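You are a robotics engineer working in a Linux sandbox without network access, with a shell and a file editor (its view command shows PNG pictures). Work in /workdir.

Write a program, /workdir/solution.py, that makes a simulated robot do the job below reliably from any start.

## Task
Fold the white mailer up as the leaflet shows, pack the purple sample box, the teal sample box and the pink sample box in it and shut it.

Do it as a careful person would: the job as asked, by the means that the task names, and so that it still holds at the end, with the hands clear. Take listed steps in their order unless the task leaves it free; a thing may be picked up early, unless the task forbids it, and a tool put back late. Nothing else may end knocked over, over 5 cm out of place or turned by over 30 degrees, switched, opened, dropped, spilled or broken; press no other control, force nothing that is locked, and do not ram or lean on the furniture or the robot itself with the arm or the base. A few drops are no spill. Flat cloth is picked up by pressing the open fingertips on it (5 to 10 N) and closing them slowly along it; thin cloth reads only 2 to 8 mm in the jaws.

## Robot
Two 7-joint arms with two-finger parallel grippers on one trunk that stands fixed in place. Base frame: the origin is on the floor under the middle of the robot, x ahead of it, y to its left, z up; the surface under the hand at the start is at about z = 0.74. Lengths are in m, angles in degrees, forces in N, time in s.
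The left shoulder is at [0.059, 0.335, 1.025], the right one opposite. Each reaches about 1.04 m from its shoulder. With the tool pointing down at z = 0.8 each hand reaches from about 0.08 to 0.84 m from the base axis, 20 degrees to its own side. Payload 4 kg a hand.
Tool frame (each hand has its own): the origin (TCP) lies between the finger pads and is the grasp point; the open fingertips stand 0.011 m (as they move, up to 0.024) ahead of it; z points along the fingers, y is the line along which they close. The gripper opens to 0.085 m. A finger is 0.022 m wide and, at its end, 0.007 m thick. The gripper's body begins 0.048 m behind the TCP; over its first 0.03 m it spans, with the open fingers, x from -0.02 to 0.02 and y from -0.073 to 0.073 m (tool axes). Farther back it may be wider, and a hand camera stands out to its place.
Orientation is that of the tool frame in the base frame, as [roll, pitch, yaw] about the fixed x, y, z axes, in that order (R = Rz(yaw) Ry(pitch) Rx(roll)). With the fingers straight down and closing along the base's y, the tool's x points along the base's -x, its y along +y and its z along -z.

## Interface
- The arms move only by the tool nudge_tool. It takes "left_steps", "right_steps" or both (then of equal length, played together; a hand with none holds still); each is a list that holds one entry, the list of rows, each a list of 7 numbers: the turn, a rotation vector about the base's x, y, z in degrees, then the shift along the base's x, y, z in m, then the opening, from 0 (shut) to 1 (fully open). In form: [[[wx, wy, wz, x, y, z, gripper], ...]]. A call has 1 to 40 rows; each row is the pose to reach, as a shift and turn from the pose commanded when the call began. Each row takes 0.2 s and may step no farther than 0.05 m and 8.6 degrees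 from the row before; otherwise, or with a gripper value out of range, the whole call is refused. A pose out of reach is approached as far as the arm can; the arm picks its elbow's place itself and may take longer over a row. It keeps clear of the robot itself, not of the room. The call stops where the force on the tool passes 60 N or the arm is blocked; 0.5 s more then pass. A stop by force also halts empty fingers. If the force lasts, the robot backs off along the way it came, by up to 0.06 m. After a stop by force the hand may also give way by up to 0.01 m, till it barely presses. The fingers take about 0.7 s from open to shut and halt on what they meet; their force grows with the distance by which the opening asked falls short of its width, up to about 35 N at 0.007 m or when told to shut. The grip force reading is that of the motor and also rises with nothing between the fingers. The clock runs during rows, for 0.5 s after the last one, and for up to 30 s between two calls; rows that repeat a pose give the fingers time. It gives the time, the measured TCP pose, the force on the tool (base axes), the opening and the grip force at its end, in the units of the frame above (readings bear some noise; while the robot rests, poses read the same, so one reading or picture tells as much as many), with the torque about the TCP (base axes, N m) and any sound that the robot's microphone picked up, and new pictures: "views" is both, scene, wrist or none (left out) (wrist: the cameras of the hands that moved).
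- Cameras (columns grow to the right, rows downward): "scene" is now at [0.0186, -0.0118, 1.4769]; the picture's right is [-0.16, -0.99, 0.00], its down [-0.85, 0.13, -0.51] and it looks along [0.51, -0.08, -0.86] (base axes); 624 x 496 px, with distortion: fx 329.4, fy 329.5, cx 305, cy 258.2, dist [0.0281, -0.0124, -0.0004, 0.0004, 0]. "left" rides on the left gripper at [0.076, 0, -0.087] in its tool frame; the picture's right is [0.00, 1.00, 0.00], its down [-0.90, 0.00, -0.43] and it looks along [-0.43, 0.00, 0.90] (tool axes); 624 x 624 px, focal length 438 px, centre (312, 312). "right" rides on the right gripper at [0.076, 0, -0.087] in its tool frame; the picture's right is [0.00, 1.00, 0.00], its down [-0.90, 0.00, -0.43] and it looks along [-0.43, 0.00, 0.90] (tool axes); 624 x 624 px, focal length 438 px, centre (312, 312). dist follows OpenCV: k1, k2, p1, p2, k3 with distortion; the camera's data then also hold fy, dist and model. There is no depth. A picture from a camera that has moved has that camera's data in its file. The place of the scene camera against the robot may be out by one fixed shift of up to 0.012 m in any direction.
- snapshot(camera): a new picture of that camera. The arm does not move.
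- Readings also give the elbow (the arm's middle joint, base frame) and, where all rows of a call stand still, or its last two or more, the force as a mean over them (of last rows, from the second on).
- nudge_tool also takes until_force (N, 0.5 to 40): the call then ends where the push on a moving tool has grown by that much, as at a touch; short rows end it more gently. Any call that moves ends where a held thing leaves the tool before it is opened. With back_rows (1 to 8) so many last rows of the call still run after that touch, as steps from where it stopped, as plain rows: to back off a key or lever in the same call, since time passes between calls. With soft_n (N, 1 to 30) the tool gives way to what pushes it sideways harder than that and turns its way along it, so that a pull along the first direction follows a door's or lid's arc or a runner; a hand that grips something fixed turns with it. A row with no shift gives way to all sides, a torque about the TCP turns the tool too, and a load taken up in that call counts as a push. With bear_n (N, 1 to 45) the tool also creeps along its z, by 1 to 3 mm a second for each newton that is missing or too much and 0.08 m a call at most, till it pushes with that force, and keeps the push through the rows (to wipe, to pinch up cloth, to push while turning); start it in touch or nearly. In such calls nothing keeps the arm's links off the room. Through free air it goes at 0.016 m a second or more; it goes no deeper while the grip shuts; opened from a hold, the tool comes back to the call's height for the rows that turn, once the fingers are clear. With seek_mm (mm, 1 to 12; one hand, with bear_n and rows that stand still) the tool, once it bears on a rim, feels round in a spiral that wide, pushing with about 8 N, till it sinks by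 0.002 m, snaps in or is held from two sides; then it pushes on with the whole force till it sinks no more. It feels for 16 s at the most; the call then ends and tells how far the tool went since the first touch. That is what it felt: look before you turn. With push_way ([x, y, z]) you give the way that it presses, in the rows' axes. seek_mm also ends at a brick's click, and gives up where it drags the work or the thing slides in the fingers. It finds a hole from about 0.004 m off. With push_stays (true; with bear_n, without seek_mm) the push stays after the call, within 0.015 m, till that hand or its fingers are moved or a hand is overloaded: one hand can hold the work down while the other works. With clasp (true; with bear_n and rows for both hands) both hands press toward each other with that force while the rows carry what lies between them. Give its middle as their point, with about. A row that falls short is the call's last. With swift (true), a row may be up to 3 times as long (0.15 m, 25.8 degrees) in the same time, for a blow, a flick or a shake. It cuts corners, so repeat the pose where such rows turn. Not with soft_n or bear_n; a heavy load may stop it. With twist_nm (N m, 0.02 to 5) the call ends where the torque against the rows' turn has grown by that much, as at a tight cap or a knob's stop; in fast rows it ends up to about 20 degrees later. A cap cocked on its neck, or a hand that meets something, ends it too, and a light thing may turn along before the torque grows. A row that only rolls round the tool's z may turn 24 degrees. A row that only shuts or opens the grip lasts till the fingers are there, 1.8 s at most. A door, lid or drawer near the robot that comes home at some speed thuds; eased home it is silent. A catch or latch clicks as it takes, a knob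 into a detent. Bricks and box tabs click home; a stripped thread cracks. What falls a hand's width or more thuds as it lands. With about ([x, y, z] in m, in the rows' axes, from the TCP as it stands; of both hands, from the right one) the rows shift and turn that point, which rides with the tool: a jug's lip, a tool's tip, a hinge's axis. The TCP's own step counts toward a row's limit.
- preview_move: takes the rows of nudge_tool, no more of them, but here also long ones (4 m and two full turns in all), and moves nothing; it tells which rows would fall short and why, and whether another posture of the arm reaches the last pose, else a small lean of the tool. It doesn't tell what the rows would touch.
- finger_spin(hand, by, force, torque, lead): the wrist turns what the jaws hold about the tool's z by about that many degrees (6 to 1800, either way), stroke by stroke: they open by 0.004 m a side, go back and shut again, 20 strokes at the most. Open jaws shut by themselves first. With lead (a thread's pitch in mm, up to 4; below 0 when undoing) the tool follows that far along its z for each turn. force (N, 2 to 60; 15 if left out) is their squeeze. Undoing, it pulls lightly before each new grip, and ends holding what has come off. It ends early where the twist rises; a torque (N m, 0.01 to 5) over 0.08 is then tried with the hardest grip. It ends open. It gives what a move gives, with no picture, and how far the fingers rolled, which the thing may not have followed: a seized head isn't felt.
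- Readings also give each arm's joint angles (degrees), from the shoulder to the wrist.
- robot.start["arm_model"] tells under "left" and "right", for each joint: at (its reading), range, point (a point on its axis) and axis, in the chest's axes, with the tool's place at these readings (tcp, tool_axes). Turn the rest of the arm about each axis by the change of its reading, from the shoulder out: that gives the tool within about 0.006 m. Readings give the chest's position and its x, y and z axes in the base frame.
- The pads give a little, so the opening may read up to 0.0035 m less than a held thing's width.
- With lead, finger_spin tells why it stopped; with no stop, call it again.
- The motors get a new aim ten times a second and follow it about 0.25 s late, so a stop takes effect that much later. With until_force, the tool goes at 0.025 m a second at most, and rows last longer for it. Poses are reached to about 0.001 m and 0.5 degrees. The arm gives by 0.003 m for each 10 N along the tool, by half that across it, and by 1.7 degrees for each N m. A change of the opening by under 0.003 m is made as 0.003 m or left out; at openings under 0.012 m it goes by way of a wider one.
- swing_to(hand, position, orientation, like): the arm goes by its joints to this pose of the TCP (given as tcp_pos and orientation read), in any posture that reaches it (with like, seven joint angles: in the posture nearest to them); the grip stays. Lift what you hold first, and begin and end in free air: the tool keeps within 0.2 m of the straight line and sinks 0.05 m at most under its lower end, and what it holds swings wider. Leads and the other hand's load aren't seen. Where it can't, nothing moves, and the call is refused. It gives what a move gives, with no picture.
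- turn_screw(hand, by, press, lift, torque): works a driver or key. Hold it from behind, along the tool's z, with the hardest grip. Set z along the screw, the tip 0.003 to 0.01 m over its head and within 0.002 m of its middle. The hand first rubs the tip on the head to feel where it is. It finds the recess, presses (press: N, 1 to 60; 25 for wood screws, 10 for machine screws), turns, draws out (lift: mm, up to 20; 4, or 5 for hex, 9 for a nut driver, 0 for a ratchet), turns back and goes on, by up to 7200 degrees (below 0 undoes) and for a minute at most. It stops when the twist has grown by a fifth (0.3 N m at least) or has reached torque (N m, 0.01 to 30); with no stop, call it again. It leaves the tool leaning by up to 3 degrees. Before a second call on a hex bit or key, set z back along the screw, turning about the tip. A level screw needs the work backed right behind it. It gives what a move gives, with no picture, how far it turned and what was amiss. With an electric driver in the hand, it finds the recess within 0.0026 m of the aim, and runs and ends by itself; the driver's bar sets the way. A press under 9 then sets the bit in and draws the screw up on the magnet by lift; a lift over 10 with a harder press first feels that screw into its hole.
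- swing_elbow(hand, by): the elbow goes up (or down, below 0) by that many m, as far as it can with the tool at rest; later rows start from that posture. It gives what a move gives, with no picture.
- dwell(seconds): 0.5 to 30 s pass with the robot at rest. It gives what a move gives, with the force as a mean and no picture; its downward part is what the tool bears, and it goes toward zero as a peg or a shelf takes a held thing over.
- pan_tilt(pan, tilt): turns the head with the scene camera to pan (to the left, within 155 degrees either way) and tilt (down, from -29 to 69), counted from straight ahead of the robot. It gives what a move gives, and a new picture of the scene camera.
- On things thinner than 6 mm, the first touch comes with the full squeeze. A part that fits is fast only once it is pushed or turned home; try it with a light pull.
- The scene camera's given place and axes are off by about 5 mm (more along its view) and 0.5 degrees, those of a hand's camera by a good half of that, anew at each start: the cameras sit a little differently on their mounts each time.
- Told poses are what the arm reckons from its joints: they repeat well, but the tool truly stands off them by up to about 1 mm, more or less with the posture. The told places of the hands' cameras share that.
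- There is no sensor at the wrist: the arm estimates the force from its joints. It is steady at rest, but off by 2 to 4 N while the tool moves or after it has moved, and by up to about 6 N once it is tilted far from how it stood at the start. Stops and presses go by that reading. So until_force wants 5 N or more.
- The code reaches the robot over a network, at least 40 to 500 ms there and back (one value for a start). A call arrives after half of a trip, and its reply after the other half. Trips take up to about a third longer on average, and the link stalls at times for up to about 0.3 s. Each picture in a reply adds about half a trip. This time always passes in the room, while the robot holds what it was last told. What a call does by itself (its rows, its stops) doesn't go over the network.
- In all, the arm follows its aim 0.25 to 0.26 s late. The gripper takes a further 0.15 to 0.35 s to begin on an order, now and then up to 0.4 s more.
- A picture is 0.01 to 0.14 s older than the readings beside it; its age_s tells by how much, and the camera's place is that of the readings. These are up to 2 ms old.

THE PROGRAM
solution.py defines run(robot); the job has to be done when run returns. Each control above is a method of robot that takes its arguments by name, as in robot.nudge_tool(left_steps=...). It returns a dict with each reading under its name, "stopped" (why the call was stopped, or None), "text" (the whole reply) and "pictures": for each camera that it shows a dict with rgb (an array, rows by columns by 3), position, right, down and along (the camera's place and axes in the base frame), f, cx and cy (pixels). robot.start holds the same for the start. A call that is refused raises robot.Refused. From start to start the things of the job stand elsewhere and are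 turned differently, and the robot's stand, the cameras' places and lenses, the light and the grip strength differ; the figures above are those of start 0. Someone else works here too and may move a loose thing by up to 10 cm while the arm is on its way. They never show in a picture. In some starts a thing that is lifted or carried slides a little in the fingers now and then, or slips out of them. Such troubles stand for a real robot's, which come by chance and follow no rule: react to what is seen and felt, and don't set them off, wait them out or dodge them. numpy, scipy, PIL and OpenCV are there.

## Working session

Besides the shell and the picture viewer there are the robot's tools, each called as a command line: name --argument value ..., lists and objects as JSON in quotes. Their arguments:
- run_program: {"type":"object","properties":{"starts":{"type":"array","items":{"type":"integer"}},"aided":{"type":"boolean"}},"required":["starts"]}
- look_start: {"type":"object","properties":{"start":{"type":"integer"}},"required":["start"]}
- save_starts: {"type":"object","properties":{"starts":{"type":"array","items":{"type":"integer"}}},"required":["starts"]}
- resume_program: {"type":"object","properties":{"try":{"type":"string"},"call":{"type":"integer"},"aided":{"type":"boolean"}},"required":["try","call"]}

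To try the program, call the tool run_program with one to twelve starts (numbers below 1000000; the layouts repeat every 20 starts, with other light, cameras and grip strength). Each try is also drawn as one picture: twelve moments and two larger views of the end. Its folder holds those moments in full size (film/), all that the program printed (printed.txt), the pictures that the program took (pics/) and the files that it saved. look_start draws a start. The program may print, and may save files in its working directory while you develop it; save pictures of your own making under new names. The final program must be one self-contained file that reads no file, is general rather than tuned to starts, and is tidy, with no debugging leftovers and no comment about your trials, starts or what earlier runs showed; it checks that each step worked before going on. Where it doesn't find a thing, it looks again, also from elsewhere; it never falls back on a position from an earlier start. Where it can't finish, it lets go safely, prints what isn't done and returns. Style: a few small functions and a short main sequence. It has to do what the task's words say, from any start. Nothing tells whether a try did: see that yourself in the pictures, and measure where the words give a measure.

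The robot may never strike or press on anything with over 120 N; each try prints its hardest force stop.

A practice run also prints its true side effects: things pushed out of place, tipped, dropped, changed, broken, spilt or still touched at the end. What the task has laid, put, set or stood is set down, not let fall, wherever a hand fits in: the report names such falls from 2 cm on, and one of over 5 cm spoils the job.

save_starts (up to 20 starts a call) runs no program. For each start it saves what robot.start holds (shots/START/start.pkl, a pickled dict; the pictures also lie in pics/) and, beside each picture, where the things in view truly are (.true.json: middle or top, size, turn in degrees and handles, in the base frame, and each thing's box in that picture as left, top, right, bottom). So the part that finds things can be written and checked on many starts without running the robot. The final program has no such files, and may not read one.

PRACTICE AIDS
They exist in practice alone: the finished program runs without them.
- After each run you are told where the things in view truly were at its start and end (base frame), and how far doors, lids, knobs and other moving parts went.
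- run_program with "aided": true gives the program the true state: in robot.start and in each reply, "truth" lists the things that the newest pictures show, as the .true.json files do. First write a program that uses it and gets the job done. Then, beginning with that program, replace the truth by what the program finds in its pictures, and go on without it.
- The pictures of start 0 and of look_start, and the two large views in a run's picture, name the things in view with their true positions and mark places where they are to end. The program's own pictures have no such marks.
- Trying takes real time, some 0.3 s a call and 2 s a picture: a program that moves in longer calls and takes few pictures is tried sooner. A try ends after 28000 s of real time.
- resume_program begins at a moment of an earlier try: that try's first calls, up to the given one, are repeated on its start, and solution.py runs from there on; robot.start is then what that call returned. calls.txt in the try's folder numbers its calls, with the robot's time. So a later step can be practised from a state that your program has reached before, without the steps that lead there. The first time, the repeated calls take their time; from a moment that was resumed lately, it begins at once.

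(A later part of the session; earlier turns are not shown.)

run_program --starts '[38,67,41,53,40,49]'

```text
start 38: the program ran to its end; ended at 1471 s after 598 calls; force stops 0; side effects: none; picture: runs/082_start38/film.png
truly, at the start (base frame, m): white mailer middle [0.312, 0.056, 0.741], turned -94.0 degrees; purple sample box middle [0.479, 0.264, 0.748], turned 115.0 degrees; white mailer inside top [0.316, 0.056, 0.743], turned -94.0 degrees; teal sample box middle [0.616, 0.3, 0.748], turned -155.0 degrees; pink sample box middle [0.539, -0.146, 0.748], turned -22.0 degrees; white mailer right lid wing middle [0.479, -0.057, 0.741], turned to 0.0 degrees (shut 90.0, open 0.0); pinch roller middle [0.58, 0.48, 0.751], turned -90.0 degrees; white mailer tuck flap middle [0.568, 0.038, 0.741], turned to -0.0 degrees (shut 90.0, open 0.0); roller bush middle [0.5, 0.52, 0.745], turned -90.0 degrees; white mailer lid middle [0.486, 0.043, 0.741], turned to -0.0 degrees (shut 90.0, open 0.0); white mailer right back ear middle [0.39, -0.06, 0.741], turned to 0.0 degrees (shut 90.0, open 0.0); drive roller middle [0.58, 0.565, 0.751], turned -90.0 degrees; post cap middle [0.655, 0.465, 0.748], turned 90.0 degrees; roller bush middle [0.5, 0.58, 0.745], turned -90.0 degrees; white mailer back wall middle [0.4, 0.05, 0.741], turned to -0.0 degrees (shut 90.0, open 0.0); tape guide middle [0.665, 0.515, 0.76], turned -90.0 degrees
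truly, at the end (base frame, m): white mailer left wall top middle [0.344, 0.146, 0.804], turned to 92.9 degrees (shut 90.0, open 0.0); white mailer right wall top middle [0.338, -0.024, 0.804], turned to 92.6 degrees (shut 90.0, open 0.0); white mailer left lid wing middle [0.345, 0.134, 0.779], turned to 98.7 degrees (shut 90.0, open 0.0); white mailer right lid wing middle [0.34, -0.013, 0.779], turned to 97.0 degrees (shut 90.0, open 0.0); white mailer left outer wall middle [0.344, 0.149, 0.773], turned to 89.6 degrees (shut 90.0, open 0.0); white mailer right outer wall middle [0.338, -0.028, 0.773], turned to 89.6 degrees (shut 90.0, open 0.0); white mailer left inner wall middle [0.344, 0.142, 0.773], turned to 86.5 degrees (shut 90.0, open 0.0); white mailer right inner wall middle [0.338, -0.02, 0.773], turned to 86.7 degrees (shut 90.0, open 0.0); white mailer lid middle [0.342, 0.061, 0.802], turned to 91.5 degrees (shut 90.0, open 0.0); white mailer front wall middle [0.284, 0.063, 0.773], turned to 89.6 degrees (shut 90.0, open 0.0); white mailer tuck flap middle [0.287, 0.063, 0.772], turned to 88.1 degrees (shut 90.0, open 0.0); white mailer back wall middle [0.397, 0.059, 0.773], turned to 90.8 degrees (shut 90.0, open 0.0)
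truly, parts that move: white mailer right lid wing turns from 90 (shut) to 0 (open) degrees: 0 at the start, -1.4 to 168.8 on the way, 97 at the end; white mailer tuck flap turns from 90 (shut) to 0 (open) degrees: -0 at the start, -0.3 to 106.4 on the way, 88.1 at the end; white mailer lid turns from 90 (shut) to 0 (open) degrees: -0 at the start, -6 to 91.5 on the way, 91.5 at the end; white mailer right back ear turns from 90 (shut) to 0 (open) degrees: 0 at the start, -1.3 to 143.2 on the way, 89.5 at the end; white mailer back wall turns from 90 (shut) to 0 (open) degrees: -0 at the start, -0 to 92.4 on the way, 90.8 at the end; white mailer right inner wall turns from 90 (shut) to 0 (open) degrees: 0 at the start, -0.1 to 105.5 on the way, 86.7 at the end; white mailer left inner wall turns from 90 (shut) to 0 (open) degrees: 0 at the start, 0 to 109.6 on the way, 86.5 at the end; white mailer left back ear turns from 90 (shut) to 0 (open) degrees: 0 at the start, -2 to 143.8 on the way, 89.5 at the end
The mailer is folded, packed and shut.

start 67: the program ran to its end; ended at 1620 s after 583 calls; force stops 0; side effects: none; picture: runs/082_start67/film.png
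truly, at the start (base frame, m): white mailer middle [0.333, 0.095, 0.741], turned -98.0 degrees; purple sample box middle [0.532, 0.258, 0.748], turned -173.0 degrees; white mailer inside top [0.337, 0.095, 0.743], turned -98.0 degrees; teal sample box middle [0.523, 0.412, 0.748], turned -178.0 degrees; pink sample box middle [0.436, -0.136, 0.748], turned 8.0 degrees; white mailer right back ear middle [0.402, -0.026, 0.741], turned to 0.0 degrees (shut 90.0, open 0.0); white mailer right outer wall middle [0.315, -0.023, 0.741], turned to -0.0 degrees (shut 90.0, open 0.0); white mailer right wall top middle [0.31, -0.058, 0.741], turned to 0.0 degrees (shut 90.0, open 0.0); white mailer right inner wall middle [0.305, -0.092, 0.741], turned to 0.0 degrees (shut 90.0, open 0.0); white mailer right lid wing middle [0.491, -0.029, 0.741], turned to 0.0 degrees (shut 90.0, open 0.0); white mailer back wall middle [0.42, 0.082, 0.741], turned to -0.0 degrees (shut 90.0, open 0.0); pinch roller middle [0.58, 0.58, 0.751], turned -90.0 degrees; white mailer right front ear middle [0.231, -0.001, 0.741], turned to -0.0 degrees (shut 90.0, open 0.0); white mailer lid middle [0.505, 0.07, 0.741], turned to -0.0 degrees (shut 90.0, open 0.0); post cap middle [0.655, 0.565, 0.748], turned 90.0 degrees; roller bush middle [0.5, 0.62, 0.745], turned -90.0 degrees
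truly, at the end (base frame, m): white mailer middle [0.343, 0.102, 0.741], turned -98.0 degrees; white mailer right wall top middle [0.332, 0.018, 0.804], turned to 92.6 degrees (shut 90.0, open 0.0); white mailer left wall top middle [0.354, 0.187, 0.804], turned to 93.3 degrees (shut 90.0, open 0.0); white mailer right lid wing middle [0.334, 0.028, 0.779], turned to 94.8 degrees (shut 90.0, open 0.0); white mailer left lid wing middle [0.354, 0.175, 0.78], turned to 99.8 degrees (shut 90.0, open 0.0); white mailer right outer wall middle [0.331, 0.015, 0.773], turned to 89.6 degrees (shut 90.0, open 0.0); white mailer left outer wall middle [0.354, 0.19, 0.773], turned to 89.6 degrees (shut 90.0, open 0.0); white mailer right inner wall middle [0.332, 0.022, 0.773], turned to 86.7 degrees (shut 90.0, open 0.0); white mailer left inner wall middle [0.353, 0.183, 0.773], turned to 86.1 degrees (shut 90.0, open 0.0); white mailer lid middle [0.344, 0.102, 0.802], turned to 91.5 degrees (shut 90.0, open 0.0); white mailer front wall middle [0.287, 0.11, 0.773], turned to 89.6 degrees (shut 90.0, open 0.0); white mailer tuck flap middle [0.29, 0.109, 0.772], turned to 88.1 degrees (shut 90.0, open 0.0); white mailer back wall middle [0.399, 0.095, 0.773], turned to 90.6 degrees (shut 90.0, open 0.0)
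truly, parts that move: white mailer right back ear turns from 90 (shut) to 0 (open) degrees: 0 at the start, -1.3 to 139.2 on the way, 89.5 at the end; white mailer right outer wall turns from 90 (shut) to 0 (open) degrees: -0 at the start, -0.1 to 90.5 on the way, 89.6 at the end; white mailer right wall top turns from 90 (shut) to 0 (open) degrees: 0 at the start, -0.5 to 98.7 on the way, 92.6 at the end; white mailer right inner wall turns from 90 (shut) to 0 (open) degrees: 0 at the start, 0 to 103.7 on the way, 86.7 at the end; white mailer right lid wing turns from 90 (shut) to 0 (open) degrees: 0 at the start, -1.4 to 164 on the way, 94.8 at the end; white mailer back wall turns from 90 (shut) to 0 (open) degrees: -0 at the start, -0 to 92.4 on the way, 90.6 at the end; white mailer right front ear turns from 90 (shut) to 0 (open) degrees: -0 at the start, -38.2 to 154.9 on the way, 89.5 at the end; white mailer lid turns from 90 (shut) to 0 (open) degrees: -0 at the start, -6.6 to 91.5 on the way, 91.5 at the end
The mailer is folded, packed and shut.

start 41: the program ran to its end; ended at 1684 s after 588 calls; force stops 0; side effects: none; picture: runs/082_start41/film.png
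truly, at the start (base frame, m): white mailer middle [0.356, -0.096, 0.741], turned -65.0 degrees; purple sample box middle [0.385, 0.192, 0.748], turned 107.0 degrees; white mailer inside top [0.359, -0.094, 0.743], turned -65.0 degrees; teal sample box middle [0.554, 0.202, 0.748], turned -73.0 degrees; pink sample box middle [0.583, -0.208, 0.748], turned 21.0 degrees; white mailer left lid wing middle [0.471, 0.069, 0.741], turned to 0.0 degrees (shut 90.0, open 0.0); white mailer left back ear middle [0.387, 0.04, 0.741], turned to 0.0 degrees (shut 90.0, open 0.0); white mailer tuck flap middle [0.588, 0.014, 0.741], turned to -0.0 degrees (shut 90.0, open 0.0); white mailer lid middle [0.513, -0.021, 0.741], turned to -0.0 degrees (shut 90.0, open 0.0); white mailer right inner wall middle [0.437, -0.267, 0.741], turned to 0.0 degrees (shut 90.0, open 0.0); white mailer right wall top middle [0.422, -0.236, 0.741], turned to 0.0 degrees (shut 90.0, open 0.0); white mailer right outer wall middle [0.407, -0.205, 0.741], turned to -0.0 degrees (shut 90.0, open 0.0); white mailer right back ear middle [0.481, -0.158, 0.741], turned to 0.0 degrees (shut 90.0, open 0.0); white mailer back wall middle [0.435, -0.058, 0.741], turned to -0.0 degrees (shut 90.0, open 0.0); white mailer left inner wall middle [0.275, 0.075, 0.741], turned to 0.0 degrees (shut 90.0, open 0.0); white mailer left wall top middle [0.289, 0.044, 0.741], turned to 0.0 degrees (shut 90.0, open 0.0)
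truly, at the end (base frame, m): white mailer right wall top middle [0.399, -0.176, 0.804], turned to 92.9 degrees (shut 90.0, open 0.0); white mailer left wall top middle [0.335, -0.018, 0.804], turned to 92.4 degrees (shut 90.0, open 0.0); white mailer right lid wing middle [0.395, -0.164, 0.779], turned to 100.1 degrees (shut 90.0, open 0.0); white mailer left lid wing middle [0.34, -0.027, 0.779], turned to 97.0 degrees (shut 90.0, open 0.0); white mailer right outer wall middle [0.4, -0.179, 0.773], turned to 89.6 degrees (shut 90.0, open 0.0); white mailer left outer wall middle [0.333, -0.015, 0.773], turned to 89.6 degrees (shut 90.0, open 0.0); white mailer right inner wall middle [0.397, -0.172, 0.773], turned to 86.5 degrees (shut 90.0, open 0.0); white mailer left inner wall middle [0.336, -0.021, 0.773], turned to 86.9 degrees (shut 90.0, open 0.0); white mailer lid middle [0.368, -0.096, 0.802], turned to 91.5 degrees (shut 90.0, open 0.0); white mailer front wall middle [0.314, -0.118, 0.773], turned to 89.6 degrees (shut 90.0, open 0.0); white mailer tuck flap middle [0.317, -0.117, 0.772], turned to 88.1 degrees (shut 90.0, open 0.0); white mailer back wall middle [0.419, -0.076, 0.773], turned to 90.7 degrees (shut 90.0, open 0.0); teal box middle [0.49, -0.47, 0.758], turned -90.0 degrees
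truly, parts that move: white mailer left lid wing turns from 90 (shut) to 0 (open) degrees: 0 at the start, 0 to 167.4 on the way, 97 at the end; white mailer left back ear turns from 90 (shut) to 0 (open) degrees: 0 at the start, -1.3 to 138.2 on the way, 89.5 at the end; white mailer tuck flap turns from 90 (shut) to 0 (open) degrees: -0 at the start, -2.1 to 106.4 on the way, 88.1 at the end; white mailer lid turns from 90 (shut) to 0 (open) degrees: -0 at the start, -6.3 to 91.5 on the way, 91.5 at the end; white mailer right inner wall turns from 90 (shut) to 0 (open) degrees: 0 at the start, 0 to 110 on the way, 86.5 at the end; white mailer right wall top turns from 90 (shut) to 0 (open) degrees: 0 at the start, -0.7 to 98.9 on the way, 92.9 at the end; white mailer right outer wall turns from 90 (shut) to 0 (open) degrees: -0 at the start, -0.1 to 90.4 on the way, 89.6 at the end; white mailer right back ear turns from 90 (shut) to 0 (open) degrees: 0 at the start, -2 to 145.3 on the way, 89.5 at the end
The mailer is folded, packed and shut.

start 53: the program ran to its end; ended at 1606 s after 593 calls; force stops 0; side effects: none; picture: runs/082_start53/film.png
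truly, at the start (base frame, m): white mailer middle [0.433, 0.08, 0.741], turned -118.0 degrees; purple sample box middle [0.552, 0.341, 0.748], turned 146.0 degrees; white mailer inside top [0.436, 0.078, 0.743], turned -118.0 degrees; teal sample box middle [0.671, 0.212, 0.748], turned -44.0 degrees; pink sample box middle [0.66, -0.189, 0.748], turned 27.0 degrees; white mailer left inner wall middle [0.522, 0.247, 0.741], turned to 0.0 degrees (shut 90.0, open 0.0); white mailer left wall top middle [0.506, 0.217, 0.741], turned to 0.0 degrees (shut 90.0, open 0.0); white mailer left outer wall middle [0.489, 0.186, 0.741], turned to -0.0 degrees (shut 90.0, open 0.0); white mailer left front ear middle [0.408, 0.218, 0.741], turned to -0.0 degrees (shut 90.0, open 0.0); white mailer right lid wing middle [0.539, -0.091, 0.741], turned to 0.0 degrees (shut 90.0, open 0.0); white mailer right back ear middle [0.457, -0.058, 0.741], turned to 0.0 degrees (shut 90.0, open 0.0); white mailer lid middle [0.586, -0.002, 0.741], turned to -0.0 degrees (shut 90.0, open 0.0); white mailer left back ear middle [0.561, 0.136, 0.741], turned to 0.0 degrees (shut 90.0, open 0.0); white mailer tuck flap middle [0.659, -0.041, 0.741], turned to -0.0 degrees (shut 90.0, open 0.0); white mailer back wall middle [0.51, 0.039, 0.741], turned to -0.0 degrees (shut 90.0, open 0.0); white mailer front wall middle [0.355, 0.122, 0.741], turned to 0.0 degrees (shut 90.0, open 0.0)
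truly, at the end (base frame, m): white mailer right wall top middle [0.396, 0.01, 0.804], turned to 92.2 degrees (shut 90.0, open 0.0); white mailer left wall top middle [0.472, 0.162, 0.804], turned to 93.5 degrees (shut 90.0, open 0.0); white mailer right lid wing middle [0.402, 0.018, 0.779], turned to 95.8 degrees (shut 90.0, open 0.0); white mailer left lid wing middle [0.468, 0.151, 0.78], turned to 99.5 degrees (shut 90.0, open 0.0); white mailer right outer wall middle [0.394, 0.007, 0.773], turned to 89.6 degrees (shut 90.0, open 0.0); white mailer left outer wall middle [0.473, 0.165, 0.773], turned to 89.6 degrees (shut 90.0, open 0.0); white mailer right inner wall middle [0.398, 0.013, 0.773], turned to 87.2 degrees (shut 90.0, open 0.0); white mailer left inner wall middle [0.47, 0.159, 0.773], turned to 85.8 degrees (shut 90.0, open 0.0); white mailer lid middle [0.435, 0.086, 0.802], turned to 91.5 degrees (shut 90.0, open 0.0); white mailer front wall middle [0.383, 0.111, 0.773], turned to 89.6 degrees (shut 90.0, open 0.0); white mailer tuck flap middle [0.386, 0.11, 0.772], turned to 88.1 degrees (shut 90.0, open 0.0); white mailer back wall middle [0.484, 0.061, 0.773], turned to 90.6 degrees (shut 90.0, open 0.0)
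truly, parts that move: white mailer left inner wall turns from 90 (shut) to 0 (open) degrees: 0 at the start, 0 to 106.5 on the way, 85.8 at the end; white mailer left wall top turns from 90 (shut) to 0 (open) degrees: 0 at the start, -0.7 to 98.9 on the way, 93.5 at the end; white mailer left outer wall turns from 90 (shut) to 0 (open) degrees: -0 at the start, -0.1 to 90.4 on the way, 89.6 at the end; white mailer left front ear turns from 90 (shut) to 0 (open) degrees: -0 at the start, -31.2 to 154.4 on the way, 89.5 at the end; white mailer right lid wing turns from 90 (shut) to 0 (open) degrees: 0 at the start, -1.4 to 165.7 on the way, 95.8 at the end; white mailer right back ear turns from 90 (shut) to 0 (open) degrees: 0 at the start, -1.3 to 140 on the way, 89.5 at the end; white mailer lid turns from 90 (shut) to 0 (open) degrees: -0 at the start, -6.1 to 91.5 on the way, 91.5 at the end; white mailer left back ear turns from 90 (shut) to 0 (open) degrees: 0 at the start, -2.2 to 140.7 on the way, 89.5 at the end
The mailer is folded, packed and shut.

start 40: the program ran to its end; ended at 1589 s after 615 calls; force stops 0; side effects: none; picture: runs/082_start40/film.png
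truly, at the start (base frame, m): white mailer middle [0.348, -0.003, 0.741], turned -114.0 degrees; purple sample box middle [0.556, 0.227, 0.748], turned -35.0 degrees; white mailer inside top [0.352, -0.005, 0.743], turned -114.0 degrees; teal sample box middle [0.587, 0.12, 0.748], turned 122.0 degrees; pink sample box middle [0.464, -0.257, 0.748], turned -82.0 degrees; white mailer left inner wall middle [0.426, 0.169, 0.741], turned to 0.0 degrees (shut 90.0, open 0.0); white mailer left wall top middle [0.412, 0.138, 0.741], turned to 0.0 degrees (shut 90.0, open 0.0); pinch roller middle [0.58, 0.48, 0.751], turned -90.0 degrees; white mailer right lid wing middle [0.466, -0.166, 0.741], turned to 0.0 degrees (shut 90.0, open 0.0); white mailer left back ear middle [0.472, 0.061, 0.741], turned to 0.0 degrees (shut 90.0, open 0.0); white mailer left outer wall middle [0.397, 0.106, 0.741], turned to -0.0 degrees (shut 90.0, open 0.0); white mailer right back ear middle [0.382, -0.139, 0.741], turned to 0.0 degrees (shut 90.0, open 0.0); post cap middle [0.655, 0.465, 0.748], turned 90.0 degrees; white mailer lid middle [0.507, -0.075, 0.741], turned to -0.0 degrees (shut 90.0, open 0.0); white mailer back wall middle [0.429, -0.039, 0.741], turned to -0.0 degrees (shut 90.0, open 0.0); white mailer left lid wing middle [0.549, 0.016, 0.741], turned to 0.0 degrees (shut 90.0, open 0.0)
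truly, at the end (base frame, m): white mailer middle [0.352, -0.006, 0.741], turned -112.0 degrees; white mailer left wall top middle [0.383, 0.073, 0.804], turned to 92.6 degrees (shut 90.0, open 0.0); white mailer right wall top middle [0.321, -0.086, 0.804], turned to 92.3 degrees (shut 90.0, open 0.0); white mailer left lid wing middle [0.38, 0.061, 0.779], turned to 99.3 degrees (shut 90.0, open 0.0); white mailer right lid wing middle [0.326, -0.076, 0.779], turned to 96.3 degrees (shut 90.0, open 0.0); white mailer left outer wall middle [0.384, 0.076, 0.773], turned to 89.6 degrees (shut 90.0, open 0.0); white mailer right outer wall middle [0.319, -0.089, 0.773], turned to 89.6 degrees (shut 90.0, open 0.0); white mailer left inner wall middle [0.382, 0.069, 0.773], turned to 86.8 degrees (shut 90.0, open 0.0); white mailer right inner wall middle [0.322, -0.082, 0.773], turned to 87.0 degrees (shut 90.0, open 0.0); white mailer lid middle [0.353, -0.007, 0.802], turned to 91.5 degrees (shut 90.0, open 0.0); white mailer front wall middle [0.299, 0.014, 0.773], turned to 89.4 degrees (shut 90.0, open 0.0); white mailer tuck flap middle [0.302, 0.013, 0.772], turned to 88.1 degrees (shut 90.0, open 0.0); white mailer back wall middle [0.404, -0.027, 0.773], turned to 90.7 degrees (shut 90.0, open 0.0)
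truly, parts that move: white mailer left inner wall turns from 90 (shut) to 0 (open) degrees: 0 at the start, 0 to 109 on the way, 86.8 at the end; white mailer left wall top turns from 90 (shut) to 0 (open) degrees: 0 at the start, -0.6 to 98.8 on the way, 92.6 at the end; white mailer right lid wing turns from 90 (shut) to 0 (open) degrees: 0 at the start, -1.4 to 166.9 on the way, 96.3 at the end; white mailer left back ear turns from 90 (shut) to 0 (open) degrees: 0 at the start, -2.3 to 141.2 on the way, 89.5 at the end; white mailer left outer wall turns from 90 (shut) to 0 (open) degrees: -0 at the start, -0.1 to 90.5 on the way, 89.6 at the end; white mailer right back ear turns from 90 (shut) to 0 (open) degrees: 0 at the start, -1.3 to 136 on the way, 89.5 at the end; white mailer lid turns from 90 (shut) to 0 (open) degrees: -0 at the start, -6.3 to 91.5 on the way, 91.5 at the end; white mailer back wall turns from 90 (shut) to 0 (open) degrees: -0 at the start, -0 to 92.4 on the way, 90.7 at the end
The mailer is folded, packed and shut.

start 49: the program ran to its end; ended at 1679 s after 606 calls; force stops 0; side effects: none; picture: runs/082_start49/film.png
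truly, at the start (base frame, m): white mailer middle [0.32, 0.041, 0.741], turned -96.0 degrees; purple sample box middle [0.499, 0.271, 0.748], turned 25.0 degrees; white mailer inside top [0.324, 0.041, 0.743], turned -96.0 degrees; teal sample box middle [0.601, 0.319, 0.748], turned 167.0 degrees; pink sample box middle [0.432, -0.197, 0.748], turned -87.0 degrees; white mailer right lid wing middle [0.483, -0.078, 0.741], turned to 0.0 degrees (shut 90.0, open 0.0); white mailer right back ear middle [0.394, -0.078, 0.741], turned to 0.0 degrees (shut 90.0, open 0.0); white mailer left inner wall middle [0.341, 0.229, 0.741], turned to 0.0 degrees (shut 90.0, open 0.0); white mailer left back ear middle [0.418, 0.141, 0.741], turned to 0.0 degrees (shut 90.0, open 0.0); white mailer lid middle [0.494, 0.022, 0.741], turned to -0.0 degrees (shut 90.0, open 0.0); white mailer right wall top middle [0.303, -0.113, 0.741], turned to 0.0 degrees (shut 90.0, open 0.0); white mailer right outer wall middle [0.307, -0.078, 0.741], turned to -0.0 degrees (shut 90.0, open 0.0); white mailer back wall middle [0.408, 0.032, 0.741], turned to -0.0 degrees (shut 90.0, open 0.0); white mailer right inner wall middle [0.3, -0.147, 0.741], turned to 0.0 degrees (shut 90.0, open 0.0); white mailer left lid wing middle [0.505, 0.122, 0.741], turned to 0.0 degrees (shut 90.0, open 0.0); white mailer left wall top middle [0.337, 0.195, 0.741], turned to 0.0 degrees (shut 90.0, open 0.0)
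truly, at the end (base frame, m): white mailer middle [0.34, 0.045, 0.741], turned -96.0 degrees; white mailer left wall top middle [0.349, 0.129, 0.804], turned to 92.7 degrees (shut 90.0, open 0.0); white mailer right wall top middle [0.331, -0.04, 0.804], turned to 92.8 degrees (shut 90.0, open 0.0); white mailer left lid wing middle [0.349, 0.117, 0.779], turned to 100.1 degrees (shut 90.0, open 0.0); white mailer right lid wing middle [0.333, -0.029, 0.779], turned to 97.7 degrees (shut 90.0, open 0.0); white mailer left outer wall middle [0.35, 0.133, 0.773], turned to 89.6 degrees (shut 90.0, open 0.0); white mailer right outer wall middle [0.33, -0.043, 0.773], turned to 89.6 degrees (shut 90.0, open 0.0); white mailer left inner wall middle [0.349, 0.126, 0.773], turned to 86.6 degrees (shut 90.0, open 0.0); white mailer right inner wall middle [0.331, -0.036, 0.773], turned to 86.6 degrees (shut 90.0, open 0.0); white mailer lid middle [0.341, 0.045, 0.802], turned to 91.5 degrees (shut 90.0, open 0.0); white mailer front wall middle [0.284, 0.051, 0.773], turned to 89.6 degrees (shut 90.0, open 0.0); white mailer tuck flap middle [0.287, 0.051, 0.772], turned to 88.1 degrees (shut 90.0, open 0.0); white mailer back wall middle [0.396, 0.039, 0.773], turned to 90.8 degrees (shut 90.0, open 0.0)
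truly, parts that move: white mailer right lid wing turns from 90 (shut) to 0 (open) degrees: 0 at the start, -1.4 to 167.9 on the way, 97.7 at the end; white mailer right back ear turns from 90 (shut) to 0 (open) degrees: 0 at the start, -1.3 to 136.1 on the way, 89.5 at the end; white mailer left inner wall turns from 90 (shut) to 0 (open) degrees: 0 at the start, 0 to 108.2 on the way, 86.6 at the end; white mailer left back ear turns from 90 (shut) to 0 (open) degrees: 0 at the start, -2 to 140.7 on the way, 89.5 at the end; white mailer lid turns from 90 (shut) to 0 (open) degrees: -0 at the start, -6 to 91.5 on the way, 91.5 at the end; white mailer right wall top turns from 90 (shut) to 0 (open) degrees: 0 at the start, -0.5 to 98.8 on the way, 92.8 at the end; white mailer right outer wall turns from 90 (shut) to 0 (open) degrees: -0 at the start, -0.1 to 90.5 on the way, 89.6 at the end; white mailer back wall turns from 90 (shut) to 0 (open) degrees: -0 at the start, -0 to 92.5 on the way, 90.8 at the end
The mailer is folded, packed and shut.
```

```bash
cd /workdir; dev/dg 082; for r in runs/082*; do echo $r; grep "make_room\|roll_side\|pack_" $r/log.txt | grep "^##" | cut -c1-130; grep -h "pinch_wall:6\|seat_tabs:3" $r/moves.txt | sed 's/.*p\[\([^]]*\)\].*\] \(g[0-9]*\).*/\2/' | tr '\n' ' '; echo; awk '{n=$3; sub(/:.*/,"",n); j3=$(NF-2); j7=$NF; if (j3>20 || j3<-110) k[n" "$4]=j3"/"j7} END{for(i in k) printf "%s=%s; ",i,k[i]; print ""}' $r/moves.txt; done
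```

```text
082_start38 qmin0.73 slide make_room1@49 22mm 0d; click@288; click@347; The mailer is folded, packed and shut.
082_start40 qmin0.73 click@282; RETRY raise_side-1@320 (was LO=33 LI=33); click@363; The mailer is folded, packed and shut.
082_start41 qmin0.74 click@275; click@341; The mailer is folded, packed and shut.
082_start49 qmin0.73 slide make_room1@48 16mm 0d; click@293; click@355; The mailer is folded, packed and shut.
082_start53 qmin0.76 click@287; click@343; The mailer is folded, packed and shut.
082_start67 qmin0.75 click@273; click@332; slide fold_wing1@511 8mm 0d; The mailer is folded, packed and shut.
runs/082_start38
## make_room1 49 125s cpu1 q0.92 [334.6  53.8 -94.4]    
## roll_side1 303 803s cpu13 q0.85 [341.2  55.5 -92.2] back=90 RBE=90 RO=90 RT=93 RI=86   
## roll_side-1 361 949s cpu14 q0.76 [339.9  57.1 -92.1] LBE=90 LO=90 LT=93 LI=86   
## pack_purple-1 404 1047s cpu1 q0.75 [339.8  56.9 -92.1]  pu  
## pack_teal-1 447 1125s cpu1 q0.76 [339.9  56.9 -92.1]  pute  
## pack_pink1 490 1198s cpu1 q0.76 [339.9  56.9 -92. ]  pipute  
g18 g10 g0 g19 g9 g0 
seat_tabs R=40/-60; roll_over R=32/-49; fold_wing L=46/-156; pinch_wall R=41/-51; seat_tabs L=54/-33; roll_over L=22/-18; fold_ears L=22/3; fold_wing R=26/-165; pinch_wall L=50/-20; 
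runs/082_start40
## roll_side1 297 822s cpu13 q0.84 [ 346.7   -6.6 -112.6] back=90 RBE=90 RO=90 RT=93 RI=86   
## roll_side-1 377 1024s cpu13 q0.77 [ 348.3   -4.9 -112.3] LBE=90 LO=90 LT=93 LI=86   
## pack_purple-1 420 1118s cpu1 q0.77 [ 348.2   -4.8 -112.3]  pu  
## pack_teal-1 463 1210s cpu1 q0.77 [ 348.2   -4.9 -112.5]  pute  
## pack_pink1 506 1300s cpu1 q0.77 [ 348.2   -5.  -112.2]  pipute  
g20 g14 g10 g0 g19 g14 g9 g0 
seat_tabs R=43/-80; roll_over R=35/-72; fold_wing L=21/-110; pinch_wall R=44/-74; fold_wing R=68/-176; 
runs/082_start41
## roll_side1 290 902s cpu15 q0.86 [362.6 -90.1 -68.4] back=89 RFE=90 RBE=90 RO=90 RT=93 RI=86   
## roll_side-1 355 1082s cpu13 q0.77 [360.7 -90.2 -68.2] LBE=90 LO=90 LT=93 LI=86   
## pack_purple-1 398 1185s cpu1 q0.77 [360.7 -90.2 -68.1]  pu  
## pack_teal-1 441 1283s cpu1 q0.77 [361.1 -90.4 -68.3]  pute  
## pack_pink1 484 1372s cpu1 q0.76 [361.4 -90.4 -68.2]  pipute  
g19 g9 g0 g19 g16 g9 g0 
fold_wing L=53/-160; 
runs/082_start49
## make_room1 48 138s cpu2 q0.92 [335.3  38.9 -96.5]    
## roll_side1 308 910s cpu15 q0.84 [337.7  40.2 -96.3] back=90 RBE=90 RO=90 RT=93 RI=86   
## roll_side-1 369 1079s cpu12 q0.77 [336.7  41.9 -96.5] LBE=90 LO=90 LT=93 LI=86   
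## pack_purple-1 412 1179s cpu1 q0.77 [336.9  42.1 -96.5]  pu  
## pack_teal-1 455 1267s cpu1 q0.77 [336.9  42.  -96.5]  pute  
## pack_pink1 498 1362s cpu1 q0.77 [336.9  42.  -96.6]  pipute  
g20 g18 g10 g0 g20 g19 g14 g10 g0 
seat_tabs R=43/-61; roll_over R=35/-49; fold_wing L=44/-137; pinch_wall R=44/-52; seat_tabs L=57/-27; fold_ears L=21/5; fold_wing R=33/-165; pinch_wall L=50/-10; 
runs/082_start53
## roll_side1 297 870s cpu15 q0.83 [ 430.6   82.4 -116.8] back=89 RBE=90 RO=90 RT=93 RI=86   
## roll_side-1 357 1031s cpu12 q0.77 [ 430.6   84.5 -117.1] LBE=90 LO=90 LT=93 LI=86   
## pack_purple-1 400 1127s cpu1 q0.77 [ 431.3   84.3 -117. ]  pu  
## pack_teal-1 443 1214s cpu1 q0.77 [ 431.4   84.3 -117. ]  pute  
## pack_pink1 486 1303s cpu1 q0.77 [ 431.4   84.3 -117. ]  pipute  
g18 g9 g0 g19 g10 g0 
fold_wing R=38/-161; 
runs/082_start67
## roll_side1 288 852s cpu15 q0.83 [339.5  97.4 -97.1] back=91 RBE=90 RO=90 RT=93 RI=86   
## roll_side-1 346 1012s cpu12 q0.77 [337.1  99.6 -97.3] LBE=90 LO=90 LT=93 LI=86   
## pack_purple-1 389 1111s cpu1 q0.77 [337.1  99.7 -97.2]  pu  
## pack_teal-1 432 1213s cpu1 q0.77 [337.2  99.5 -97.3]  pute  
## pack_pink1 475 1307s cpu1 q0.77 [337.1  99.6 -97.2]  pipute  
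g17 g10 g0 g19 g10 g0 
seat_tabs R=25/-81; roll_over R=25/-75; fold_wing L=45/-114; pinch_wall R=27/-74; seat_tabs L=47/-27; fold_wing R=26/-157; pinch_wall L=42/-14; bear L=23/111; 
```

View /workdir/runs/082_start38/film.png

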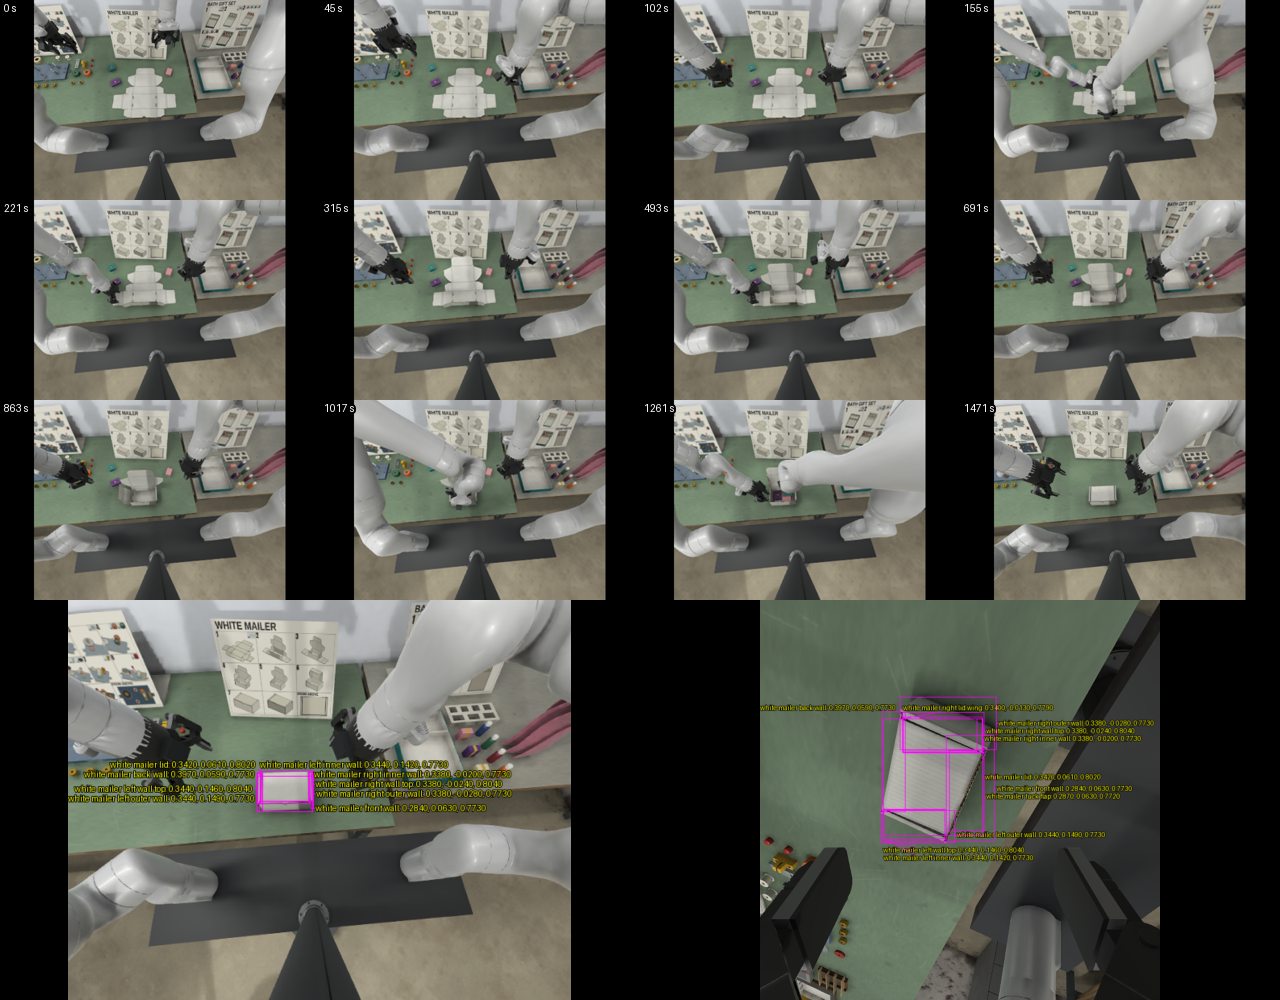

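```bash
cd /workdir; awk '$1>=298 && $1<=336' runs/082_start40/moves.txt | cut -c1-140; grep "raise_side" runs/082*/log.txt | cut -c1-120; awk '$1>=36 && $1<=46' runs/082_start49/moves.txt | cut -c1-140
```

```text
302 [845] pin:3 R p[-45.  -10.8  11.3] e[ 0.  -0.8 -0.6] F[-1.   2.1  0.4] g0 j3 -9 j7 -163
303 [847] pin:4 R p[-44.3  -9.7   3.8] e[ 0.7  0.3 12.9] F[-7.3  0.9 31.5] g0 j3 -6 j7 -157
304 [848] bear:5 R p[-44.2  -9.6   3.8] e[ 1.4 -0.1 17.6] F[-8.4 -1.  43.1] g0 j3 -6 j7 -156
305 [850] pry:8 L p[237.7 -13.2   8.2] e[-0.3 -1.2  0.2] F[-0.2 -0.4  0. ] g0 j3 -14 j7 -103
306 [852] pry:10 L p[231.1 -12.5   0.7] e[12.1 -0.5  0.7] F[19.1  0.2  0.7] g0 j3 -11 j7 -106
307 [856] pry:11 L p[191.5 -12.7  58.5] e[ 1.9 -0.7  2.6] F[ 2.1 -2.4  7.6] g0 j3 -18 j7 -108
308 [858] pry:12 L p[240.6 -12.7   3.4] e[-0.4 -0.7  0.4] F[ 0.4 -1.2  0.3] g0 j3 -15 j7 -105
309 [861] pry:13 L p[201.2 -12.8  37.8] e[-0.2 -0.8  0.5] F[ 0.9 -1.   1.3] g0 j3 -16 j7 -108
310 [867] raise_side:5 L p[ 44.2 -12.7  95.4] e[ 0.5 -0.7  0.6] F[-0.8 -1.   2.7] g0 j3 -20 j7 -126
312 [874] raise_side:7 L p[189.6 -12.3 110.1] e[-0.4 -0.3  0.1] F[-1.4 -0.7  0. ] g0 j3 -19 j7 -104
325 [905] pin:3 R p[-45.3 -10.4  11.1] e[-0.3 -0.4 -0.8] F[0.4 2.9 0.8] g0 j3 -9 j7 -162
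326 [906] pin:4 R p[-43.5 -10.4   3.7] e[ 1.5 -0.4 12.8] F[-4.9 -1.1 32.1] g0 j3 -6 j7 -155
327 [907] bear:5 R p[-43.4 -10.4   3.6] e[ 1.   0.1 17.2] F[-7.7  0.2 41.7] g0 j3 -6 j7 -155
328 [910] pry:8 L p[237.7 -12.1   7.9] e[-0.3 -0.1 -0.1] F[-0.6 -0.4  1. ] g0 j3 -14 j7 -104
329 [913] pry:13 L p[200.7 -11.8  37.7] e[-0.7  0.2  0.4] F[-2.  -0.6 -0.3] g0 j3 -16 j7 -107
330 [918] raise_side:5 L p[ 43.5 -12.1  95. ] e[-0.2 -0.1  0.2] F[-0.6 -2.   1.9] g0 j3 -19 j7 -126
332 [924] raise_side:7 L p[189.8 -11.9 110.1] e[-0.2  0.1  0.1] F[-0.9 -0.9  0.5] g0 j3 -20 j7 -104
runs/082_start38/log.txt:## raise_side1 264 698s cpu5 q0.85 [340.3  55.  -92. ] RO=48 RI=29   
runs/082_start38/log.txt:## raise_side-1 327 868s cpu5 q0.80 [340.7  55.9 -92. ] LO=49 LI=27   
runs/082_start40/log.txt:## raise_side1 256 709s cpu5 q0.85 [ 347.2   -5.1 -111.7] back=74 RO=48 RI=28   
runs/082_start40/log.txt:## raise_side-1 320 889s cpu5 q0.82 [ 347.2   -6.3 -112.3] LO=33 LI=33   
runs/082_start40/log.txt:## raise_side-1 340 939s cpu5 q0.79 [ 347.8   -5.5 -112.2] LO=47   
runs/082_start41/log.txt:## raise_side1 251 790s cpu5 q0.88 [361.5 -92.2 -67.7] RO=49 RI=27   
runs/082_start41/log.txt:## raise_side-1 314 980s cpu5 q0.85 [360.5 -89.6 -68.3] LBE=85 LO=48 LI=30   
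runs/082_start49/log.txt:## raise_side1 264 787s cpu5 q0.85 [338.7  39.5 -94.8] back=75 RO=49 RI=28   
runs/082_start49/log.txt:## raise_side-1 331 984s cpu5 q0.83 [337.8  41.  -96.3] LBE=86 LO=49 LT=3 LI=28   
runs/082_start53/log.txt:## raise_side1 257 757s cpu5 q0.84 [ 430.3   82.5 -115.5] RO=49 RI=31   
runs/082_start53/log.txt:## raise_side-1 322 945s cpu5 q0.83 [ 430.    82.5 -116.8] LBE=85 LO=48 LT=9 LI=21   
runs/082_start67/log.txt:## raise_side1 248 739s cpu5 q0.82 [338.1  96.4 -96.5] RO=49 RI=31   
runs/082_start67/log.txt:## raise_side-1 312 925s cpu5 q0.81 [338.1  98.3 -97.2] LBE=86 LO=48 LI=30   
38 [120] pin:3 L p[ 0.8 29.1 10.1] e[ 0.8 -0.9  0.1] F[1.3 0.2 0.6] g85 j3 -26 j7 -69
39 [122] pin:4 L p[ 0.2 29.5  3.2] e[ 0.2 -0.5  4.2] F[-0.8 -1.4 11. ] g86 j3 -25 j7 -70
40 [123] make_room:5 L p[-0.9 47.8  2.7] e[ 1.4 -1.9  3.7] F[ 1.1 -2.8 11.1] g86 j3 -25 j7 -67
```

```bash
cd /workdir; cat dev/v_sight.py
```

```text
# ---------------------------------------------------------------- seeing the mailer

TABLE_TINT = (0.145, -0.01)  # how much greener and browner than white card the table is
WORTH = (-0.4, 1)  # what a line costs that should be seen, and what it earns if it is


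class Picture:
    """A camera's picture as maps of what each pixel looks like, NaN where the fingers hide the view."""

    def __init__(self, data, mount, open_fingers=False):
        self.data, self.mount = data, mount
        self.eye = np.array(data['position']) * 1000
        self.axes = np.array([data['right'], data['down'], data['along']])
        rgb = cv2.GaussianBlur(np.float32(data['rgb']), (0, 0), 0.8) + 4
        tint = np.log(rgb) @ np.float32([[-0.5, 1], [1, 0], [-0.5, -1]])
        table = (tint[..., 0] > 0.1) & (abs(tint[..., 1]) < 0.3) & (rgb[..., 1] > 40)
        if not table.any():
            raise Failed('the table is not in view')
        green, brown = np.median(tint[table], 0) - TABLE_TINT
        rgb = rgb * np.exp([-brown / 2, -green, brown / 2]) / np.median(rgb[table][:, 1])
        if open_fingers:
            rows, columns = np.indices(table.shape)
            rgb[(rows > 370) & (abs(columns - data['cx']) > np.interp(rows, [440, 560], [130, 190])) | (rows > 590)] = np.nan
        self.light = rgb[..., 1]
        self.green, self.brown = tint[..., 0] - green + 0 * self.light, tint[..., 1] - brown + 0 * self.light
        self.white = rgb.min(2) - 2 * np.ptp(rgb, axis=2)

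    def local(self, points):
        """Points of the base frame in the camera's axes, corrected for how it sits on its mount and its arm stands."""
        return ((points - self.eye - (*self.mount[6:], 0)) @ self.axes.T - self.mount[:3]) @ rot(self.mount[3:6], 1)

    def pixels(self, points):
        points, lens = self.local(points), self.data
        flat = points[..., :2] / np.maximum(points[..., 2:], 1)
        square = np.minimum(np.sum(flat ** 2, -1, keepdims=True), 2)
        k1, k2 = lens.get('dist', (0, 0))[:2]
        return flat * (1 + square * (k1 + k2 * square)) * (lens['f'], lens.get('fy', lens['f'])) + (lens['cx'] - 0.5, lens['cy'] - 0.5)

    def read(self, points, *layers):
        where = np.moveaxis(self.pixels(points), -1, 0)[::-1]
        return [map_coordinates(layer, where, order=1, cval=np.nan) for layer in layers]


def edge_points():
    """Points along the panels' outlines: panel number, place, outward way and whether the card is cut there."""
    points = []
    for number, (*_, outline) in enumerate(PANELS.values()):
        corners = np.array(outline, float)
        for start, way in zip(corners, np.roll(corners, -1, 0) - corners):
            count = max(1, int(np.linalg.norm(way) / 6))
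            out = vec(way[1], -way[0]) / np.linalg.norm(way)
            out *= np.sign(out @ (start - corners.mean(0)))
            for spot in start + way * (np.arange(count)[:, None] + 0.5) / count:
                notch, tab = np.hypot(*(spot - (0, -119))) < 13, abs(spot[0]) > 219 and 17 < abs(spot[1]) < 43
                if not notch and not tab:
                    cut = all(within(other[3], spot + 0.3 * out) < 0 for other in PANELS.values())
                    points.append((number, (*spot, CARD / 2), (*out, 0), cut))
    return [np.array(column) for column in zip(*points)]


EDGE_PANEL, EDGE_SPOT, EDGE_OUT, EDGE_CUT = edge_points()


def frames(pose, bends):
    """Turns and shifts that take each panel from the flat blank into the base frame."""
    turn = rot(Z, pose[2])
    turns, shifts = zip(*(placed(panel, bends) for panel in PANELS))
    return turn @ np.array(turns), np.array(shifts) @ turn.T + vec(*pose[:2], TABLE)


def carried(turns, panels, vectors):
    return np.einsum('nij,nj->ni', turns[panels], vectors)


def first_hit(turns, shifts, eye, points):
    """The share of the way from the eye to each point at which the line of sight first meets the card."""
    first = np.full(len(points), np.inf)
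    for (*_, outline), turn, shift in zip(PANELS.values(), turns, shifts):
        start, way = (eye - shift) @ turn, (points - eye) @ turn
        share = (CARD / 2 - start[2]) / (way[:, 2] + 1e-9)
        first = np.where((within(outline, start + share[:, None] * way) > 0) & (share > 0), np.minimum(first, share), first)
    return first


def lines_in_view(picture, turns, shifts):
    """What the camera should see of the mailer: brown strips where it is cut, and the rims of its white faces.

    Each of the two comes as panel numbers, spots of the flat blank, places and the ways across the line.
    """
    place = carried(turns, EDGE_PANEL, EDGE_SPOT) + shifts[EDGE_PANEL]
    out, face = carried(turns, EDGE_PANEL, EDGE_OUT), turns[EDGE_PANEL, :, 2]
    sight = place - picture.eye
    across = np.cross(np.cross(out, face), sight)
    across *= (np.sign(np.sum(across * out, 1)) / np.linalg.norm(across, axis=1))[:, None]
    hits = first_hit(turns, shifts, picture.eye, np.vstack([place + off * across for off in (0, 2, 4.5)])).reshape(3, -1)
    seen, slant = hits[0] > 0.999, np.sum(across * face, 1)
    strip = EDGE_CUT & (np.sum(out * sight, 1) < 0)
    rim = np.where(EDGE_CUT[:, None], -np.sign(np.sum(face * sight, 1))[:, None] * face, across) * CARD / 2
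    strips = seen & strip & (abs(slant) > 0.4)
    rims = seen & np.isinf(hits[1:]).all(0) & (abs(slant) < np.where(strip, 0.6, 0.97))
    spot = EDGE_SPOT + carried(turns.transpose(0, 2, 1), EDGE_PANEL, rim)
    return ((EDGE_PANEL[strips], EDGE_SPOT[strips], place[strips], across[strips]),
            (EDGE_PANEL[rims], spot[rims], (place + rim)[rims], across[rims]))


def support(picture, strips, rims, slack, move=lambda points: points):
    """How well the picture bears out each point of these lines, from 1 (shown) down to -1 (bare table there)."""
    ways = np.array([-1, -0.3, 0, 0.3, 1])[:, None, None] * (slack + 2)
    brown, = picture.read(move(strips[2] + ways * strips[3]), picture.brown)
    ridge = brown[..., 1:4, :].max(-2) - brown[..., [0, 4], :].mean(-2)
    white, green = picture.read(move(rims[2] + np.array([-1, 1])[:, None, None] * slack * rims[3]), picture.white, picture.green)
    step = np.clip((white[..., 0, :] - white[..., 1, :]) / 0.3, 0, 1) - np.clip(green[..., 0, :] / 0.05 - 1.2, 0, 1)
    return np.concatenate([np.clip(ridge / 0.2, 0, 1), step], -1)


def evidence(pictures, pose, bends):
    """How much line the pictures should show, and how much of it they bear out. Lines that coincide count once."""
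    turns, shifts = frames(pose, bends)
    total = np.zeros(2)
    for picture in pictures:
        lines = lines_in_view(picture, turns, shifts)
        pixels = picture.pixels(np.vstack([line[2] for line in lines]))
        shares = 1 / np.maximum(0, 1 - cdist(pixels, pixels) / 9).sum(1)
        values = support(picture, *lines, 2.5)
        total += shares[~np.isnan(values)].sum(), np.nansum(shares * values)
    return total


def clarity(pictures, pose, bends):
    """The share of the mailer's lines that the pictures bear out."""
    due, shown = evidence(pictures, pose, bends)
    return shown / (due + 10)


def search_pose(pictures, pose, bends, reach, swing, step):
    """The best pose on a grid round this one."""
    slides = np.mgrid[-reach:reach + 1:step, -reach:reach + 1:step, :1].reshape(3, -1).T
    origin, yaws = vec(*pose[:2], 0), np.arange(-swing, swing + 0.1, step / 2.5)
    scores = np.zeros((len(yaws), len(slides)))
    for picture in pictures:
        lines = [[column[::int(step) // 2] for column in line] for line in lines_in_view(picture, *frames(pose, bends))]
        for score, yaw in zip(scores, yaws):
            def move(points):
                return (points - origin) @ rot(Z, yaw).T + origin + slides[:, None, None]
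            score += np.nansum(support(picture, *lines, 0.9 * step, move), -1)
    row, column = np.unravel_index(scores.argmax(), scores.shape)
    return pose + vec(*slides[column, :2], yaws[row])


def search_bend(pictures, pose, bends, panel):
    """The bend of one crease that the pictures bear out best; in doubt it stays as it is."""
    def score(bend):
        return evidence(pictures, pose, {**bends, panel: bend}) @ WORTH - abs(bend - bends[panel]) / 25
    step = 1.5 if panel in ('back', 'lid') else 3
    return max(np.arange(bends[panel] % step - step, 125, step), key=score)


def matches(picture, lines, reach):
    """Find the lines in the picture. Each match is a spot of the card and a plane through the camera that it lies in."""
    offsets = np.arange(-reach - 4, reach + 4.1, 0.5)
    for (panels, spots, places, across), layer, order, least in zip(lines, (picture.brown, picture.white), (2, 1), (0.004, 0.02)):
        along = np.cross(across, places - picture.eye)
        along *= 2 / np.linalg.norm(along, axis=1)[:, None]
        probes = places + offsets[:, None, None] * across + np.arange(-1, 2)[:, None, None, None] * along
        response = -gaussian_filter1d(picture.read(probes, layer)[0].mean(0), order + 1, 0, order)
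        best = np.argmax(np.nan_to_num(response * np.exp(-(offsets[:, None] / reach) ** 2 / 2))[8:-8], 0) + 8
        before, peak, after = (response[best + shift, np.arange(len(best))] for shift in (-1, 0, 1))
        found = (peak > least) & (before + after < 2 * peak)
        shift = offsets[best] + np.clip(0.25 * (before - after) / (before + after - 2 * peak - 1e-9), -1, 1)
        target = (places + shift[:, None] * across)[found]
        normals = np.cross(picture.local(target), picture.local(target + along[found]))
        yield panels[found], spots[found], normals / np.linalg.norm(normals, axis=1)[:, None]


def latched(bends):
    """The bends that are held fast by side walls that are rolled in."""
    sides = [side for side in HANDS.values() if bends[side + ' outer'] > 84 and bends[side + ' top'] + bends[side + ' inner'] > 165]
    wall = {'front ear': 89.5, 'back ear': 89.5, 'outer': 89.6, 'top': 93, 'inner': 86.5}
    ends = {'front': 89.5, 'back': 89.5} if len(sides) == 2 else {}
    return {**ends, **{f'{side} {name}': bend for side in sides for name, bend in wall.items()}}


def refine(pictures, pose, bends, mounts=(), reaches=(6, 4, 3, 2, 2)):
    """Fit the pose and the bends to the pictures, or with mounts given, the pose and those cameras' mounts."""
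    bends = {**bends, **latched(bends)}
    free = [] if mounts else [panel for panel in PANELS if panel not in ('floor', *latched(bends))]
    values = prior = np.r_[pose, [bends[panel] for panel in free], np.ravel(mounts)]
    weights = np.r_[np.zeros(3), np.full(len(free), 0.3), np.tile([1.5, 1.5, 1.5, 25, 25, 25, 2, 2], len(mounts))]
    def state(values):
        for mount, value in zip(mounts, values[3:].reshape(-1, 8) if mounts else ()):
            mount[:] = value
        return values[:3], {**bends, **dict(zip(free, values[3:]))}
    def misfits(values):
        turns, shifts = frames(*state(values))
        off = np.concatenate([np.sum(picture.local(carried(turns, panels, spots) + shifts[panels]) * normals, 1)
                              for picture, panels, spots, normals in found])
        return np.r_[weights * (values - prior), np.arcsinh(off / (reach / 3)) * reach / 3]
    for reach in reaches:
        found = [(picture, *match) for picture in pictures
                 for match in matches(picture, lines_in_view(picture, *frames(*state(values))), reach)]
        values = least_squares(misfits, values, max_nfev=4).x
    return state(values)


def track(pictures, pose, bends, expected, reach):
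    """The mailer's pose and bends after a step that may or may not have worked."""
    def settle(pose, bends):
        for panel in PANELS:
            if panel in expected:
                bends = {**bends, panel: search_bend(pictures, pose, bends, panel)}
        return refine(pictures, pose, bends)
    guesses = [{**bends, **expected}] + [bends] * bool(expected)
    fits = [settle(search_pose(pictures, pose, guess, reach, 8 + reach / 10, 4 + reach / 40), guess) for guess in guesses]
    return settle(*max(fits, key=lambda fit: evidence(pictures, *fit) @ WORTH))
```

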